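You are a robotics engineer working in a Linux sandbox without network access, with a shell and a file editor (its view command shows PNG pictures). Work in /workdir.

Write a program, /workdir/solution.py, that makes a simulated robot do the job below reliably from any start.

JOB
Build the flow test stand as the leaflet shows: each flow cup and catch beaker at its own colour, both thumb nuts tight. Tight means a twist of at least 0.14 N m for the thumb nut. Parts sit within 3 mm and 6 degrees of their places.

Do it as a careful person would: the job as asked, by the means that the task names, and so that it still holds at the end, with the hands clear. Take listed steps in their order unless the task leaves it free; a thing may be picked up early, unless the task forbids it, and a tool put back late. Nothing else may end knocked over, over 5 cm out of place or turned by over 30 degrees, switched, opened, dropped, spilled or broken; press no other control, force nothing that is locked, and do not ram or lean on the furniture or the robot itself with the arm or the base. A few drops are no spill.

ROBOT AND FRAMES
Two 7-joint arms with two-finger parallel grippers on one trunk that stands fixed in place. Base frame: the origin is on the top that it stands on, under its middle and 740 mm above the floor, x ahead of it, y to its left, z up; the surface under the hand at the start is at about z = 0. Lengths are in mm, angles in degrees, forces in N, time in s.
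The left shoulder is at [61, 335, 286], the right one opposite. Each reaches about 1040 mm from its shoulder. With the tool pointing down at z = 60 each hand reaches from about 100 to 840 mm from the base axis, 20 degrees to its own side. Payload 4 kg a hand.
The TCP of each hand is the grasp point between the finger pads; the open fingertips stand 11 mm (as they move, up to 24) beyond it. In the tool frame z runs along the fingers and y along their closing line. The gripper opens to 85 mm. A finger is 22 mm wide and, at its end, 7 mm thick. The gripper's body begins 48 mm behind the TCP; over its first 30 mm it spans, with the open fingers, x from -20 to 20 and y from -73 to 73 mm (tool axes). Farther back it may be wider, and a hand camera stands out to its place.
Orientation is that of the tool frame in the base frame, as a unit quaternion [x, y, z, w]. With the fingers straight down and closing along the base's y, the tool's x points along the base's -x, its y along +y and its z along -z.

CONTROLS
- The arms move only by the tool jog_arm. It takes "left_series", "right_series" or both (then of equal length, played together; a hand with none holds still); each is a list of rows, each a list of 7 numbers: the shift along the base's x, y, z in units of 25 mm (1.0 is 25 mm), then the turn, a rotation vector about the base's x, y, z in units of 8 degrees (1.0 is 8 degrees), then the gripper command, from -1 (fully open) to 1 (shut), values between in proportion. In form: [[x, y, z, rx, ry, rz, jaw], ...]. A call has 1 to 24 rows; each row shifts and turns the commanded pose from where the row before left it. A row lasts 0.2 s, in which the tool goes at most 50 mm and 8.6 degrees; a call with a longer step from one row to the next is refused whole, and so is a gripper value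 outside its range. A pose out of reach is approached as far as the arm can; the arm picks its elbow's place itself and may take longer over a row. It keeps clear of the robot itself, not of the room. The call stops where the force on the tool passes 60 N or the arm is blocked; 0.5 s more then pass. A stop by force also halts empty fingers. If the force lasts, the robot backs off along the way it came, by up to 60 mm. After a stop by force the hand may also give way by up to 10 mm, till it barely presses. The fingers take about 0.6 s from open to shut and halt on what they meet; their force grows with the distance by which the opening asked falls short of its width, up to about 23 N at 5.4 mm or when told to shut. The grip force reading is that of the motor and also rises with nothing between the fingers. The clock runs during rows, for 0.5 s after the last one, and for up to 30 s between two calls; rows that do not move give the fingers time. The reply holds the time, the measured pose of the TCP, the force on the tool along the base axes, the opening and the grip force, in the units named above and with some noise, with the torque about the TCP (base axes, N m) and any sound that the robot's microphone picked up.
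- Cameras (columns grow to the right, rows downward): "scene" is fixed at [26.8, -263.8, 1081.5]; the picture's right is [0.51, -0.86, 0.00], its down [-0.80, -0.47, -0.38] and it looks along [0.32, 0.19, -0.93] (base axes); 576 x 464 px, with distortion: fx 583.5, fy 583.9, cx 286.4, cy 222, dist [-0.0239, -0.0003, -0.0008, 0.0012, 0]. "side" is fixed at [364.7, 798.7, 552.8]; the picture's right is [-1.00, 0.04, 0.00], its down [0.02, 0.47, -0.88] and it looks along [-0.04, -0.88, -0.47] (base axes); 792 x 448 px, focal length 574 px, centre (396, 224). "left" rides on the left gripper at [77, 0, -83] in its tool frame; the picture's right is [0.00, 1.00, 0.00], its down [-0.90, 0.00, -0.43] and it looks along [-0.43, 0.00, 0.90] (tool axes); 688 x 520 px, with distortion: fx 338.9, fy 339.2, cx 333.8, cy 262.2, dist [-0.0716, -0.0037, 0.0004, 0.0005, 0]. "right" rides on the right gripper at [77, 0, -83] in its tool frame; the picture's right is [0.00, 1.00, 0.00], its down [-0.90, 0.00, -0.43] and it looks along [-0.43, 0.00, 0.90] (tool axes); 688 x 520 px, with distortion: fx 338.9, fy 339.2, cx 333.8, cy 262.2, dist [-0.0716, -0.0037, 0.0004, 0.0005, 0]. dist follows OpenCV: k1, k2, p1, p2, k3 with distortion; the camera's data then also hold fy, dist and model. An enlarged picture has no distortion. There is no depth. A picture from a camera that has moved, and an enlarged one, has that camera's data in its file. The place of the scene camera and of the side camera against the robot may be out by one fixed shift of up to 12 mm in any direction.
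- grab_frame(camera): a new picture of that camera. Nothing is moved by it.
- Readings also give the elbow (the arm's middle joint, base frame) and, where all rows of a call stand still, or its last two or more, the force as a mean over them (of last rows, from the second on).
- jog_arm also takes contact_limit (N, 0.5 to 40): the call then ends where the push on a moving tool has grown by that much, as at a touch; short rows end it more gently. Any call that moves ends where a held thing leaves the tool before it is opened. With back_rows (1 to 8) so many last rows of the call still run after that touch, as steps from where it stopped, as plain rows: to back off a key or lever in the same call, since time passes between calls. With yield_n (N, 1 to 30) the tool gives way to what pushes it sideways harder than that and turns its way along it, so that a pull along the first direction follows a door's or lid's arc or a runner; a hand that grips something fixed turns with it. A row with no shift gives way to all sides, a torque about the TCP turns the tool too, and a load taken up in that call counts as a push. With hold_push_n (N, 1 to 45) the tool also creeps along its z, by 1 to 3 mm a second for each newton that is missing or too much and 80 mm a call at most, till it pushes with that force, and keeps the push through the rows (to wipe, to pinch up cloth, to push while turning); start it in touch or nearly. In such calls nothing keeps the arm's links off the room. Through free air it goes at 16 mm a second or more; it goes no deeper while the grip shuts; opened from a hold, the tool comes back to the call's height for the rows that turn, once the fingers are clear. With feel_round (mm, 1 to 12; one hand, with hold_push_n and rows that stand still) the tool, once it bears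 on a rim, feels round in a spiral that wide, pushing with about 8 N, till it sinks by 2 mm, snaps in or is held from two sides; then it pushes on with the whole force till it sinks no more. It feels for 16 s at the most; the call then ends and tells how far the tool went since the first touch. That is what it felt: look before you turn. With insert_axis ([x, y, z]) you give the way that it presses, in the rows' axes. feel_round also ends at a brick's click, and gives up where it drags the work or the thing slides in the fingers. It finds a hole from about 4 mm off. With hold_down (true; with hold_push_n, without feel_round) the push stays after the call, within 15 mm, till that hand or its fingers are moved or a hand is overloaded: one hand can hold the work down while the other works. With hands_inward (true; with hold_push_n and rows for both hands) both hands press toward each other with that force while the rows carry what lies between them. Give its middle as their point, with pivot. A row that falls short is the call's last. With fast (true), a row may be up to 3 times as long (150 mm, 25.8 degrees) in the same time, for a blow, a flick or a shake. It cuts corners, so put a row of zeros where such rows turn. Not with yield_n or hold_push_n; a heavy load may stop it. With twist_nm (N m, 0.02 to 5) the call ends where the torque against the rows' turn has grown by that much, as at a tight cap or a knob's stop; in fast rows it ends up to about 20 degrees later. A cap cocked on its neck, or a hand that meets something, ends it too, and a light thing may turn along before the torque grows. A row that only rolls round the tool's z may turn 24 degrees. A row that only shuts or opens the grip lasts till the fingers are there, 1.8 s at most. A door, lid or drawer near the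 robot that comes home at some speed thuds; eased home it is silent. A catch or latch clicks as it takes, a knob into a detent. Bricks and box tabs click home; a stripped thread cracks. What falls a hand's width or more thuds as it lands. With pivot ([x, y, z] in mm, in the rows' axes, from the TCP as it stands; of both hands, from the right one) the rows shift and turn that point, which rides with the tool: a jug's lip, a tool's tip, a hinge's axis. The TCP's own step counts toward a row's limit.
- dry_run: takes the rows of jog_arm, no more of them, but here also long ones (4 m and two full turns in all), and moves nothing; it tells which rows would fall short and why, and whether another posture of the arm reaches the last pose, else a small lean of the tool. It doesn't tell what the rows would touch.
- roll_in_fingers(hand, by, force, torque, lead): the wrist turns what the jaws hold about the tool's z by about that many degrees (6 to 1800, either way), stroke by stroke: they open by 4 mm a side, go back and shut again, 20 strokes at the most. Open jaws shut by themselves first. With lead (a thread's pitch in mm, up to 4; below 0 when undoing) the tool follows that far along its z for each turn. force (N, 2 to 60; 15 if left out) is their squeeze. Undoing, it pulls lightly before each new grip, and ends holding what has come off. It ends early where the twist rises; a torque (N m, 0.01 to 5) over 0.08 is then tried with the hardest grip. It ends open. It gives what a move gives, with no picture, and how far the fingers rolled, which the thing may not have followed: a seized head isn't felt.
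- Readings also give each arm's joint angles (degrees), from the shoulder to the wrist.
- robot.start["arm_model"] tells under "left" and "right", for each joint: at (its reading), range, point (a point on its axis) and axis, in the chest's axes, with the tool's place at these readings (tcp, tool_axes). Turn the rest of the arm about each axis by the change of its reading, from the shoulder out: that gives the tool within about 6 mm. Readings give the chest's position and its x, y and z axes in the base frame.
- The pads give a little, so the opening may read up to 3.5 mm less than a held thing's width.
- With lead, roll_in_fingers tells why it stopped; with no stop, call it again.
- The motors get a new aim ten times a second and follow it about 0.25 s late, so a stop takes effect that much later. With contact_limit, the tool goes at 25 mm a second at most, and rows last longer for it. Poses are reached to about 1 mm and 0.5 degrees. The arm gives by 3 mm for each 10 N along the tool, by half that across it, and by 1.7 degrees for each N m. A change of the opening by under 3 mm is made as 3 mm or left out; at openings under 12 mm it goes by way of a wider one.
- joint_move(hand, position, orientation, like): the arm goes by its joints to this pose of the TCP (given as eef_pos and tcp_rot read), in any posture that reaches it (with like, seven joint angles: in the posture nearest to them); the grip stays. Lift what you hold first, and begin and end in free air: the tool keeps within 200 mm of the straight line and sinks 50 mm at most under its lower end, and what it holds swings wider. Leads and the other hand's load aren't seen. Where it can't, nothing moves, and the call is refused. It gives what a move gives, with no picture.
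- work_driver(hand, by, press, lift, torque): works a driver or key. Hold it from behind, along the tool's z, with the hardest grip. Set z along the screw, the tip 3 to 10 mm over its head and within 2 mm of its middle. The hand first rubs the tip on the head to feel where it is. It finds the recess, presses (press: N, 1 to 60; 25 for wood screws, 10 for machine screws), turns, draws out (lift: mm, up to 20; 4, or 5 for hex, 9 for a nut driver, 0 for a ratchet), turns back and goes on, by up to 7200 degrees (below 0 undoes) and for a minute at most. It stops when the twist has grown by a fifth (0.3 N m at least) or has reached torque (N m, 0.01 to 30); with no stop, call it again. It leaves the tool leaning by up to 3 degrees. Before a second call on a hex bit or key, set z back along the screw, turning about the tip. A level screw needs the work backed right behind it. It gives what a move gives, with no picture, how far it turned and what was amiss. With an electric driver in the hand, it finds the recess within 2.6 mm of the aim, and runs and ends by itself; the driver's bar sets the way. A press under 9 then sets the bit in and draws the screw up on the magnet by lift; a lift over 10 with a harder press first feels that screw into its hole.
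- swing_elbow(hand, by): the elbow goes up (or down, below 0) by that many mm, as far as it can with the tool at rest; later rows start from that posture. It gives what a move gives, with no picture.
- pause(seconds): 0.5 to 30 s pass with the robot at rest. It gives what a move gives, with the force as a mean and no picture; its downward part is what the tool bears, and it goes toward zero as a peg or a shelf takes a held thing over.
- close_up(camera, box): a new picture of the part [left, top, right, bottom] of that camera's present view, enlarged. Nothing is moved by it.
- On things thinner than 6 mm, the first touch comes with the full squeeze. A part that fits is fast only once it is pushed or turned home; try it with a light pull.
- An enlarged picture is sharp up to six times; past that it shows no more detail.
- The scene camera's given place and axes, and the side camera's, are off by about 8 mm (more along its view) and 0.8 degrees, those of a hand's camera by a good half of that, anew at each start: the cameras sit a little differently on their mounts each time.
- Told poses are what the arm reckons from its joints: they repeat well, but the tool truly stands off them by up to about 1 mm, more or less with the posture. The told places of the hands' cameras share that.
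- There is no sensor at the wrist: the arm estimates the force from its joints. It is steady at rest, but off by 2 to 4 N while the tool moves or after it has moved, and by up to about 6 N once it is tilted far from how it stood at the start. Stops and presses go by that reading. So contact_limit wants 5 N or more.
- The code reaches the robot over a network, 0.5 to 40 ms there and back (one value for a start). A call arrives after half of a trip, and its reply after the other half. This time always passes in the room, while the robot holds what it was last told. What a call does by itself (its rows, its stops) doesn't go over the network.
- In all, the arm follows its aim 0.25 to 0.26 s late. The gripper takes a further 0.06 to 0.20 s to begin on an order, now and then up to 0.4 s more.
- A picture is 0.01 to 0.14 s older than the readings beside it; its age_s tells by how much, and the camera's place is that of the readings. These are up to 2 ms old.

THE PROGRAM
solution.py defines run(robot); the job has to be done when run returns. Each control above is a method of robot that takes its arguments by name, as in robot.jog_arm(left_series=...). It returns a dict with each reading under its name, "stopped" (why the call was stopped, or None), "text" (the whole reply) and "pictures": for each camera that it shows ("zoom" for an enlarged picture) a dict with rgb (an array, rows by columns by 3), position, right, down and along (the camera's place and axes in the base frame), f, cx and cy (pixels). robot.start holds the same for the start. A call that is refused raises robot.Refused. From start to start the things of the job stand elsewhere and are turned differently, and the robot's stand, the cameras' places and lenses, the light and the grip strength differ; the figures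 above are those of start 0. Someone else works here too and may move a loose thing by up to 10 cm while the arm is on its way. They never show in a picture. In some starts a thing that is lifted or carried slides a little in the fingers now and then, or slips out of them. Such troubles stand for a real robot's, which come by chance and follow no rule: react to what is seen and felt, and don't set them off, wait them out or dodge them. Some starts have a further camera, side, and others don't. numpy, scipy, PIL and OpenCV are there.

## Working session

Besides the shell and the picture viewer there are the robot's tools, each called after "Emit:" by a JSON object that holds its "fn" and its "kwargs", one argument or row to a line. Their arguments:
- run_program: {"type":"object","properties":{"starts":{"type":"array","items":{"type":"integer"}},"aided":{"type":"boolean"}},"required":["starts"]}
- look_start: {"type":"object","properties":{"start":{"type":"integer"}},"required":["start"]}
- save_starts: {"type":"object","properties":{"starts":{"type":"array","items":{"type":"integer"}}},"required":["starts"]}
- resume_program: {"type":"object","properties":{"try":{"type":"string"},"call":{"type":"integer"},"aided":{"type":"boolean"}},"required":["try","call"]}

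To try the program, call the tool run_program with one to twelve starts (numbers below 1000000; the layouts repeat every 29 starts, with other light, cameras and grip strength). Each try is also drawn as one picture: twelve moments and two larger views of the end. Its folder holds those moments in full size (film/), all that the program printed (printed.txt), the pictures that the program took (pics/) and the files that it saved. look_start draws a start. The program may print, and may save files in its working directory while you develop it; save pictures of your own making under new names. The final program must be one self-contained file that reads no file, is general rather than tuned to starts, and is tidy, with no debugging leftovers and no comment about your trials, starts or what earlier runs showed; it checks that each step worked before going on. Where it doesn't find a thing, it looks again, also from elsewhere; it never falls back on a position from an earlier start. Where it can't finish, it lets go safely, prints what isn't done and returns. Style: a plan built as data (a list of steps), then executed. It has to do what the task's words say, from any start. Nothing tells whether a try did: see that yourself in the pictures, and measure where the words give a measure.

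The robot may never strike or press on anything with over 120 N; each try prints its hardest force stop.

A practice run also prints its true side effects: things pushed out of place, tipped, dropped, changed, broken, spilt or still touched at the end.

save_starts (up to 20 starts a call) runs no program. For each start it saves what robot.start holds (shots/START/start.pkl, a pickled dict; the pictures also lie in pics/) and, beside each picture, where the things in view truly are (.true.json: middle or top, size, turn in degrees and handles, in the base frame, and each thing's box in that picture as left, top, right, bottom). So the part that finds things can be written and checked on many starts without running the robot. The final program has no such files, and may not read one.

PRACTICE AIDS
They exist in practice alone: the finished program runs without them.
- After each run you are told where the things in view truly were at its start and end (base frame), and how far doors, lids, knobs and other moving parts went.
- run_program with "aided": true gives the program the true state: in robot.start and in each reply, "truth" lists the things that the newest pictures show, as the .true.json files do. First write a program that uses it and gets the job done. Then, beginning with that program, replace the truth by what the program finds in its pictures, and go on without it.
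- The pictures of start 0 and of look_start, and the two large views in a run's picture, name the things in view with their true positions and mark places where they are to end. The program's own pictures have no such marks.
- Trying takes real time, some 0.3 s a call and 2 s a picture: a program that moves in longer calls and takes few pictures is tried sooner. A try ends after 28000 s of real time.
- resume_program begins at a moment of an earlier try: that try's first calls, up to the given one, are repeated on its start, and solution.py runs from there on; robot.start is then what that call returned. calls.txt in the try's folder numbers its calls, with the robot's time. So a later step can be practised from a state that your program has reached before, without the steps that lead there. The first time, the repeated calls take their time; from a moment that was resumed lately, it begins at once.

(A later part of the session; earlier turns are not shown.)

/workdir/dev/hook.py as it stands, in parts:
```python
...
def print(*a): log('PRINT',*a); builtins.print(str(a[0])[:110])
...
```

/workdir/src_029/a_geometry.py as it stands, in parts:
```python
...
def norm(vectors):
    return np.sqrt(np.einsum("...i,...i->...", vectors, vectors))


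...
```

View /workdir/ends_last.png

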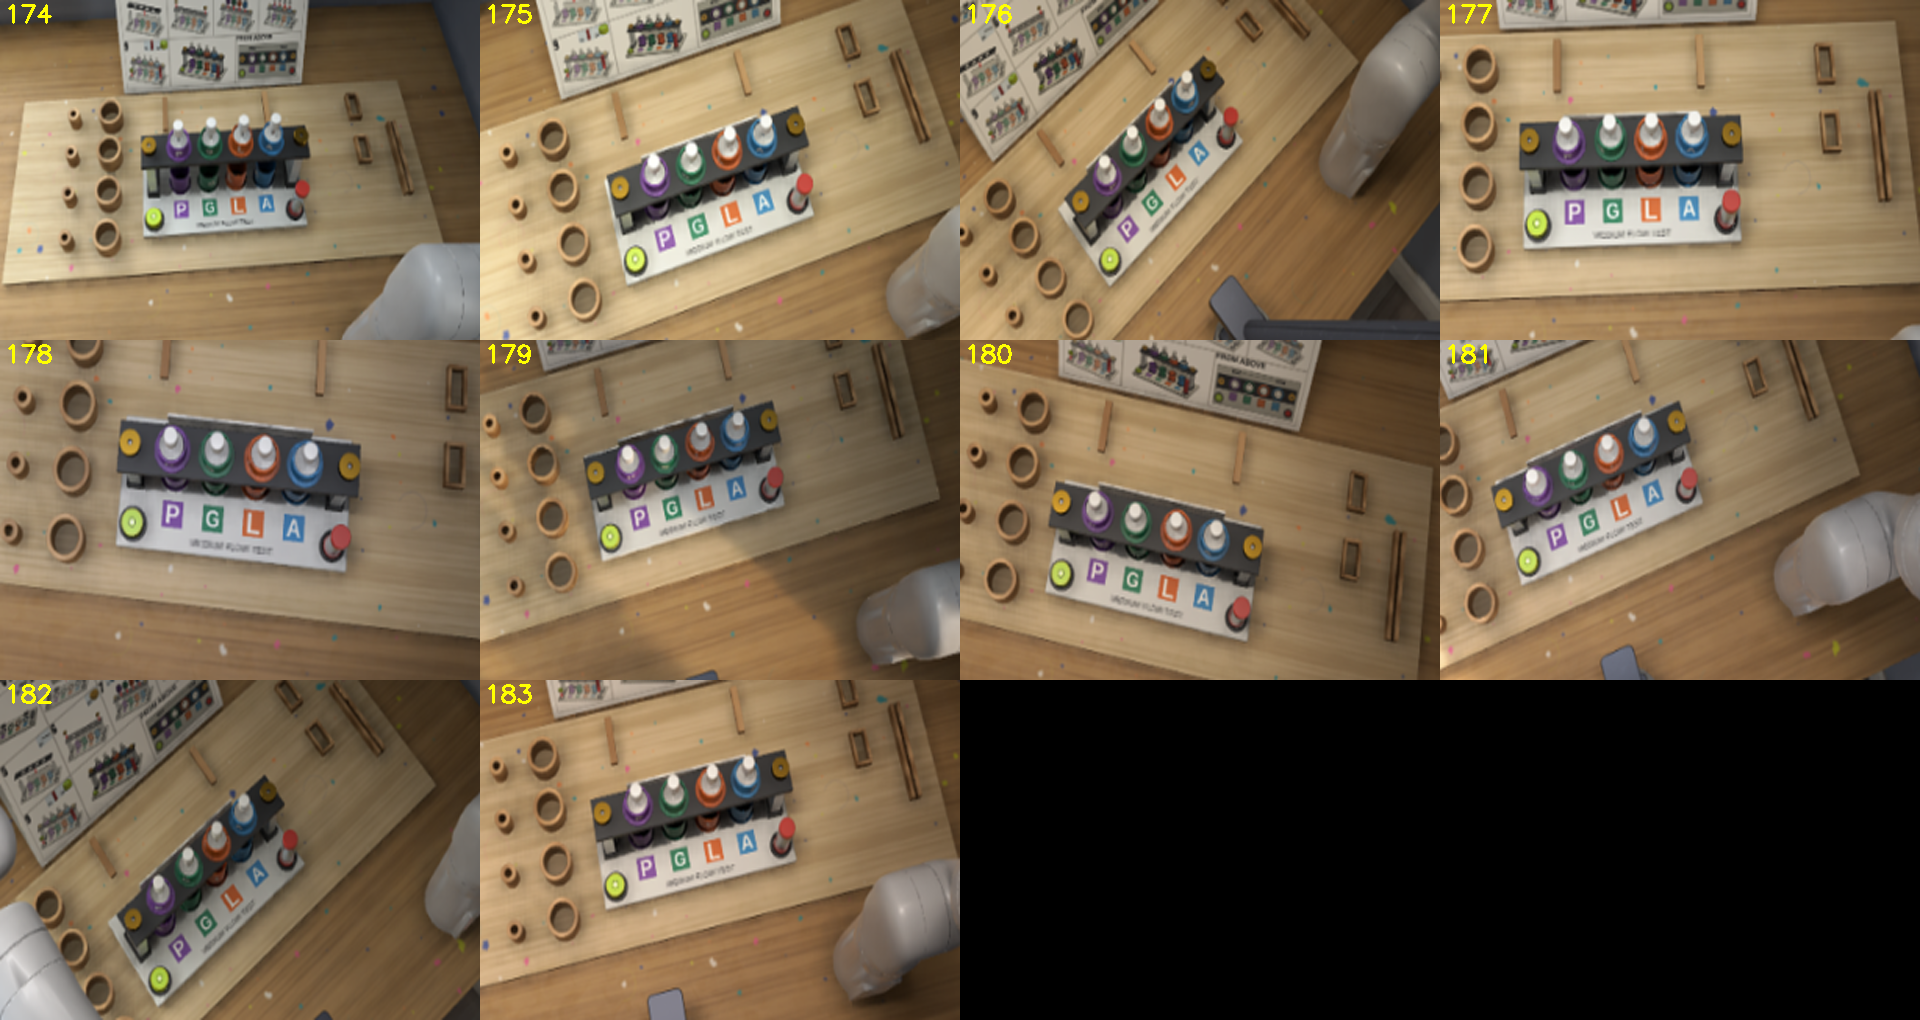

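View /workdir/runs/031_start181/film.png

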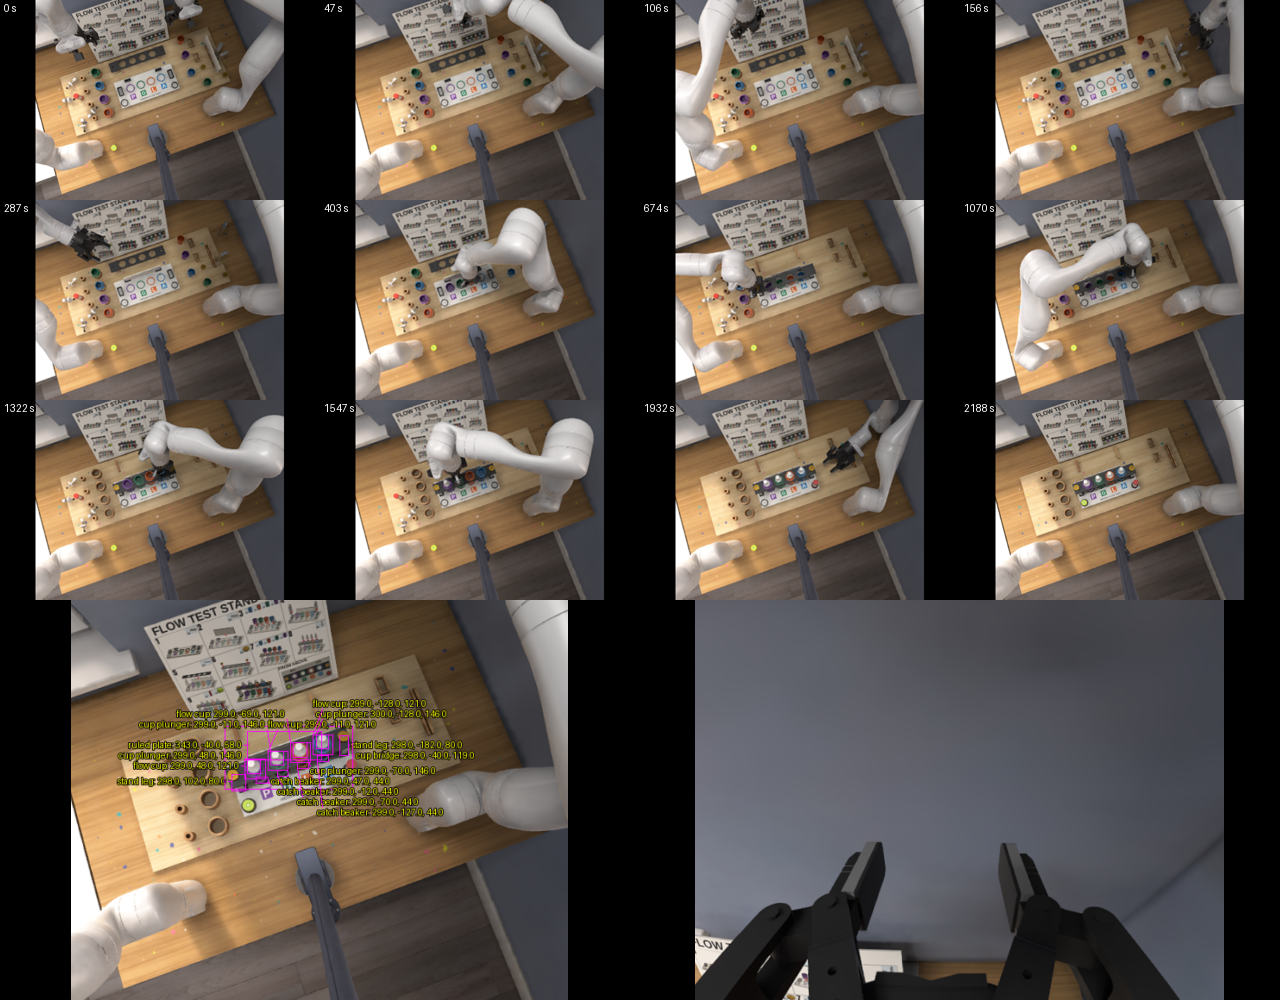

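```bash
cd /workdir && cat > dev/t62.py <<'EOF'
import numpy as np
# start: origin, legs, bridge, beakers, cups, plungers, plate (x, y as told at the end)
D={
174:((348,-90),[(348,52),(348,-232)],(349,-90),[(349,-3),(348,-61),(349,-119),(349,-177)],[(349,-3),(349,-61),(350,-120),(349,-177)],[(350,-120),(348,-3),(350,-177),(349,-62)],(393,-90)),
175:((298,-40),[(298,-182),(298,102)],(298,-40),[(298,47),(299,-11),(299,-69),(299,-127)],[(299,47),(297,-11),(299,-70),(298,-127)],[(299,47),(298,-127),(297,-11),(300,-71)],(343,-40)),
176:((298,-40),[(298,-182),(298,102)],(298,-40),[(299,46),(298,-11),(298,-70),(299,-127)],[(297,47),(299,-11),(299,-69),(299,-128)],[(297,48),(298,-69),(299,-10),(299,-129)],(343,-40)),
177:((348,10),[(348,152),(348,-131)],(349,10),[(348,97),(348,39),(349,-19),(348,-77)],[(347,98),(349,38),(349,-18),(350,-76)],[(348,-18),(349,38),(348,98),(350,-76)],(393,10)),
178:((348,-90),[(348,-232),(348,52)],(348,-90),[(348,-4),(348,-61),(348,-119),(348,-176)],[(348,-3),(347,-61),(349,-120),(348,-176)],[(348,-61),(349,-120),(348,-2),(348,-176)],(393,-90)),
179:((348,-40),[(348,102),(348,-182)],(348,-39),[(348,47),(348,-11),(348,-69),(349,-127)],[(348,48),(347,-9),(349,-68),(348,-126)],[(347,48),(349,-126),(347,-9),(349,-68)],(393,-39)),
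180:((348,-90),[(349,-232),(348,52)],(348,-89),[(348,-2),(349,-61),(348,-118),(349,-177)],[(349,-2),(347,-60),(349,-120),(348,-175)],[(348,-1),(346,-60),(348,-119),(348,-175)],(393,-90)),
181:((298,-40),[(298,-182),(298,102)],(298,-40),[(299,47),(299,-12),(299,-70),(299,-127)],[(299,48),(299,-11),(299,-69),(299,-128)],[(299,-70),(300,-128),(299,-11),(299,48)],(343,-40)),
182:((348,10),[(348,-132),(348,152)],(348,10),[(348,97),(349,39),(349,-19),(348,-77)],[(347,97),(348,38),(348,-20),(349,-78)],[(349,-78),(348,98),(348,38),(347,-20)],(393,10)),
183:((298,-90),[(298,52),(298,-232)],(298,-90),[(299,-3),(298,-60),(298,-119),(298,-177)],[(298,-3),(297,-61),(298,-120),(299,-176)],[(299,-4),(298,-120),(298,-176),(297,-61)],(343,-91))}
Y=[87,29,-29,-87]
for s,(o,legs,br,be,cu,pl,plate) in D.items():
    o=np.array(o,float); srt=lambda a:np.array(sorted(a,key=lambda p:-p[1]),float)
    off=lambda a,ys,x=0:np.linalg.norm(np.array(a,float)-o-[(x,y) for y in ys],axis=1).max().round(1)
    print(s,'legs',off(srt(legs),[142,-142]),'bridge',off([br],[0]),'beakers',off(be,Y),'cups',off(cu,Y),'plungers',off(srt(pl),Y),'(to own cup',np.linalg.norm(srt(pl)-cu,axis=1).max().round(1),') plate',off([plate],[0],44.8))
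EOF
python3 dev/t62.py
echo; for d in runs/02[1247]_start* runs/018_start*; do [ -f $d/log.txt ] && python3 - $d <<'EOF'
import sys
d=sys.argv[1]
L=[l.split() for l in open(d+'/calls.txt')]
t=[round(float(l[1])-float(p[1])) for p,l in zip(L,L[1:]) if l[3]=='roll_in_fingers']
tq=[l.split('roll_in_fingers')[1] for l in open(d+'/log.txt') if 'roll_in_fingers' in l]
print(d[5:],' '.join(f"{'T' if 'torque asked' in q else '-'}{q.split('[')[0].split()[-1]}/{s}s" for q,s in zip(tq,t)))
EOF
done; grep -h roll_in_fingers runs/027_start167/log.txt | cut -c1-260 | head -4
```

```text
174 legs 0.0 bridge 1.0 beakers 1.0 cups 2.2 plungers 2.2 (to own cup 1.0 ) plate 0.2
175 legs 0.0 bridge 0.0 beakers 1.0 cups 1.4 plungers 2.8 (to own cup 1.4 ) plate 0.2
176 legs 0.0 bridge 0.0 beakers 1.4 cups 1.4 plungers 2.2 (to own cup 1.0 ) plate 0.2
177 legs 1.0 bridge 1.0 beakers 1.0 cups 2.2 plungers 2.2 (to own cup 1.0 ) plate 0.2
178 legs 0.0 bridge 0.0 beakers 1.0 cups 1.4 plungers 1.4 (to own cup 1.0 ) plate 0.2
179 legs 0.0 bridge 1.0 beakers 1.0 cups 2.2 plungers 2.2 (to own cup 1.0 ) plate 1.0
180 legs 1.0 bridge 1.0 beakers 1.0 cups 2.0 plungers 2.2 (to own cup 1.4 ) plate 0.2
181 legs 0.0 bridge 0.0 beakers 1.4 cups 1.4 plungers 2.2 (to own cup 1.0 ) plate 0.2
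182 legs 0.0 bridge 0.0 beakers 1.0 cups 1.4 plungers 1.4 (to own cup 1.4 ) plate 0.2
183 legs 0.0 bridge 0.0 beakers 1.0 cups 1.4 plungers 1.4 (to own cup 1.4 ) plate 1.0

021_start61 -840.0/63s -900.0/73s T516.0/54s T2.0/12s -790.0/60s -900.0/72s T553.0/62s T2.0/11s
021_start62 -880.0/62s -900.0/73s T490.0/52s T2.0/11s -930.0/72s -730.0/59s T579.0/63s T1.0/11s
021_start63 -1030.0/65s -900.0/72s T328.0/39s T2.0/11s -900.0/63s -910.0/73s T406.0/50s T2.0/12s T2.0/12s T1.0/12s
021_start65 -1030.0/65s -750.0/59s T490.0/52s T1.0/12s -910.0/63s -900.0/72s -424.0/53s -0.0/1s -0.0/2s -0.0/2s -0.0/2s T17.0/12s T1.0/11s
021_start67 -850.0/62s -900.0/72s T516.0/54s T1.0/11s -890.0/63s -720.0/64s T618.0/77s T2.0/12s
021_start69 -940.0/65s -900.0/72s T399.0/50s T2.0/11s -830.0/62s -900.0/72s T516.0/53s T1.0/11s
021_start71 -820.0/63s -900.0/72s T515.0/53s T1.0/12s -1030.0/65s -750.0/71s -0.0/2s -0.0/2s -0.0/2s -0.0/2s -0.0/2s T500.0/43s T2.0/11s
022_start74 -900.0/64s -810.0/63s T555.0/56s T1.0/11s -910.0/63s -900.0/71s T439.0/52s T2.0/12s
022_start76 -1030.0/65s -780.0/60s T473.0/53s T2.0/11s -1030.0/66s -920.0/72s T310.0/39s T2.0/11s
022_start77 -930.0/64s -810.0/63s T528.0/56s T1.0/11s -1030.0/66s -930.0/72s T310.0/39s T1.0/11s
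022_start78 -940.0/64s -810.0/63s T509.0/56s T2.0/12s -900.0/62s -730.0/60s T619.0/65s T2.0/12s
022_start79 -840.0/63s -820.0/63s T591.0/57s T2.0/12s -900.0/62s -900.0/71s T465.0/52s T2.0/12s
022_start91 -940.0/63s -810.0/63s T503.0/54s T2.0/11s -900.0/63s -900.0/72s T464.0/52s T2.0/12s
022_start98 -950.0/64s -920.0/72s T383.0/42s T2.0/12s -960.0/63s -900.0/71s T413.0/50s T1.0/11s
024_start147 -1030.0/65s -930.0/72s T302.0/38s T2.0/12s -900.0/63s -900.0/73s T464.0/52s T1.0/12s
024_start153 -910.0/64s -900.0/72s T471.0/52s T2.0/12s -880.0/62s -900.0/72s T490.0/53s T2.0/11s
024_start155 -1030.0/65s -780.0/60s T464.0/52s T2.0/12s -910.0/63s -900.0/73s T438.0/51s T2.0/12s
024_start157 -850.0/62s -900.0/72s T490.0/52s T2.0/12s -900.0/64s -900.0/72s T439.0/51s T2.0/12s
024_start159 -1030.0/66s -720.0/60s T502.0/53s T2.0/12s -910.0/63s -900.0/71s T438.0/52s T1.0/11s
024_start160 -910.0/62s -900.0/72s T464.0/52s T2.0/12s -1030.0/65s -800.0/63s T438.0/52s T1.0/11s
024_start162 -990.0/65s -900.0/72s T361.0/48s T1.0/11s -940.0/63s -900.0/72s T447.0/52s T2.0/12s
027_start167 -880.0/62s -900.0/72s T465.0/52s T2.0/11s -1030.0/65s -780.0/62s T465.0/52s T2.0/11s
027_start168 -880.0/62s -900.0/72s T490.0/53s T2.0/12s -960.0/67s -720.0/59s T553.0/64s T2.0/12s
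027_start169 -850.0/64s -900.0/71s T516.0/53s T2.0/12s -910.0/63s -900.0/72s T464.0/51s T2.0/11s
027_start170 -1000.0/65s -900.0/72s T361.0/48s T2.0/12s -910.0/62s -900.0/72s T439.0/51s T2.0/11s
027_start171 -1030.0/65s -780.0/60s T439.0/52s T2.0/12s -1030.0/65s -920.0/73s T310.0/39s T2.0/11s
027_start172 -1030.0/65s -900.0/72s T336.0/40s T105.0/26s -900.0/62s -910.0/72s T439.0/52s T2.0/11s
027_start173 -880.0/63s -900.0/72s T490.0/52s T2.0/12s -870.0/61s -900.0/72s T476.0/52s T1.0/11s
018_start29 -970.0/64s -900.0/72s T373.0/49s T45.0/15s -970.0/67s -720.0/60s T553.0/63s T2.0/12s T21.0/13s T2.0/12s
018_start30 -910.0/64s -900.0/72s T439.0/52s T2.0/12s -870.0/63s -900.0/73s T490.0/53s T1.0/11s
018_start32 -930.0/64s -900.0/72s T439.0/51s T2.0/12s -880.0/63s -900.0/72s T464.0/53s T2.0/12s
018_start33 
018_start34 -900.0/63s -900.0/71s T490.0/52s T1.0/11s -840.0/61s -900.0/72s T474.0/53s T2.0/12s
018_start35 -870.0/63s -900.0/72s T516.0/53s T1.0/12s -820.0/61s -900.0/73s T516.0/54s T2.0/12s
018_start36 -910.0/63s -900.0/72s T465.0/51s T2.0/12s -1030.0/66s -920.0/72s T310.0/39s T2.0/12s
[313 625s] roll_in_fingers None 880.0 [347.6, 52.9, 158.8] 40.9 175.5 [-1.4, 1.8, 1.6]
[316 698s] roll_in_fingers None 900.0 [349.1, 54.3, 156.1] 40.9 175.9 [-1.9, 3.1, 1.3]
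[319 753s] roll_in_fingers the twist at the wrist rose to the torque asked for 465.0 [348.5, 53.1, 155.7] 40.3 81.0 [-1.6, 2.3, 0.1]
[322 766s] roll_in_fingers the twist at the wrist rose to the torque asked for 2.0 [348.3, 52.8, 155.2] 38.3 81.9 [0.1, 2.4, 0.8]
```

```bash
cd /workdir && md5sum solution.py runs/03[01]_start*/solution.py | cut -c1-32 | sort | uniq -c && python3 -m py_compile solution.py && grep -n -w total solution.py; grep -n -i -E "open\(|pickle|np\.(load|save)|imread|imwrite|debug|truth|todo" solution.py; grep -n "^import\|^from" solution.py; grep -h -v "^The stand is built" runs/03[01]_start*/printed.txt
```

```text
     11 ebb592c91b6d208e348446555b20e64a
853:            for total, height in zip(totals, heights):
855:                total += cv2.remap(image, pixels.astype(np.float32), None, cv2.INTER_NEAREST)
8:from collections import Counter, namedtuple
9:from contextlib import suppress
10:from dataclasses import dataclass
11:from functools import lru_cache
12:from itertools import chain, islice, product
14:import cv2
15:import numpy as np
16:from scipy import ndimage
17:from scipy.optimize import least_squares
18:from scipy.sparse.csgraph import dijkstra
19:from scipy.spatial.transform import Rotation
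plunger into the purple cup: the plunger slipped out of the fingers
plunger into the green cup: the right arm would come too close to something
purple beaker into its ring: the fingers did not close on the catch beaker
right leg into its socket: the leg slipped out of the fingers
left thumb nut onto its stud: the thumb nut slipped out of the fingers
plunger into the green cup: the plunger slipped out of the fingers
level into the left front ring: the level is not where it was
last look at the whole stand: the left arm has no free way
purple beaker into its ring: the fingers met something on their way in
right thumb nut onto its stud: the thumb nut is not where it was
```

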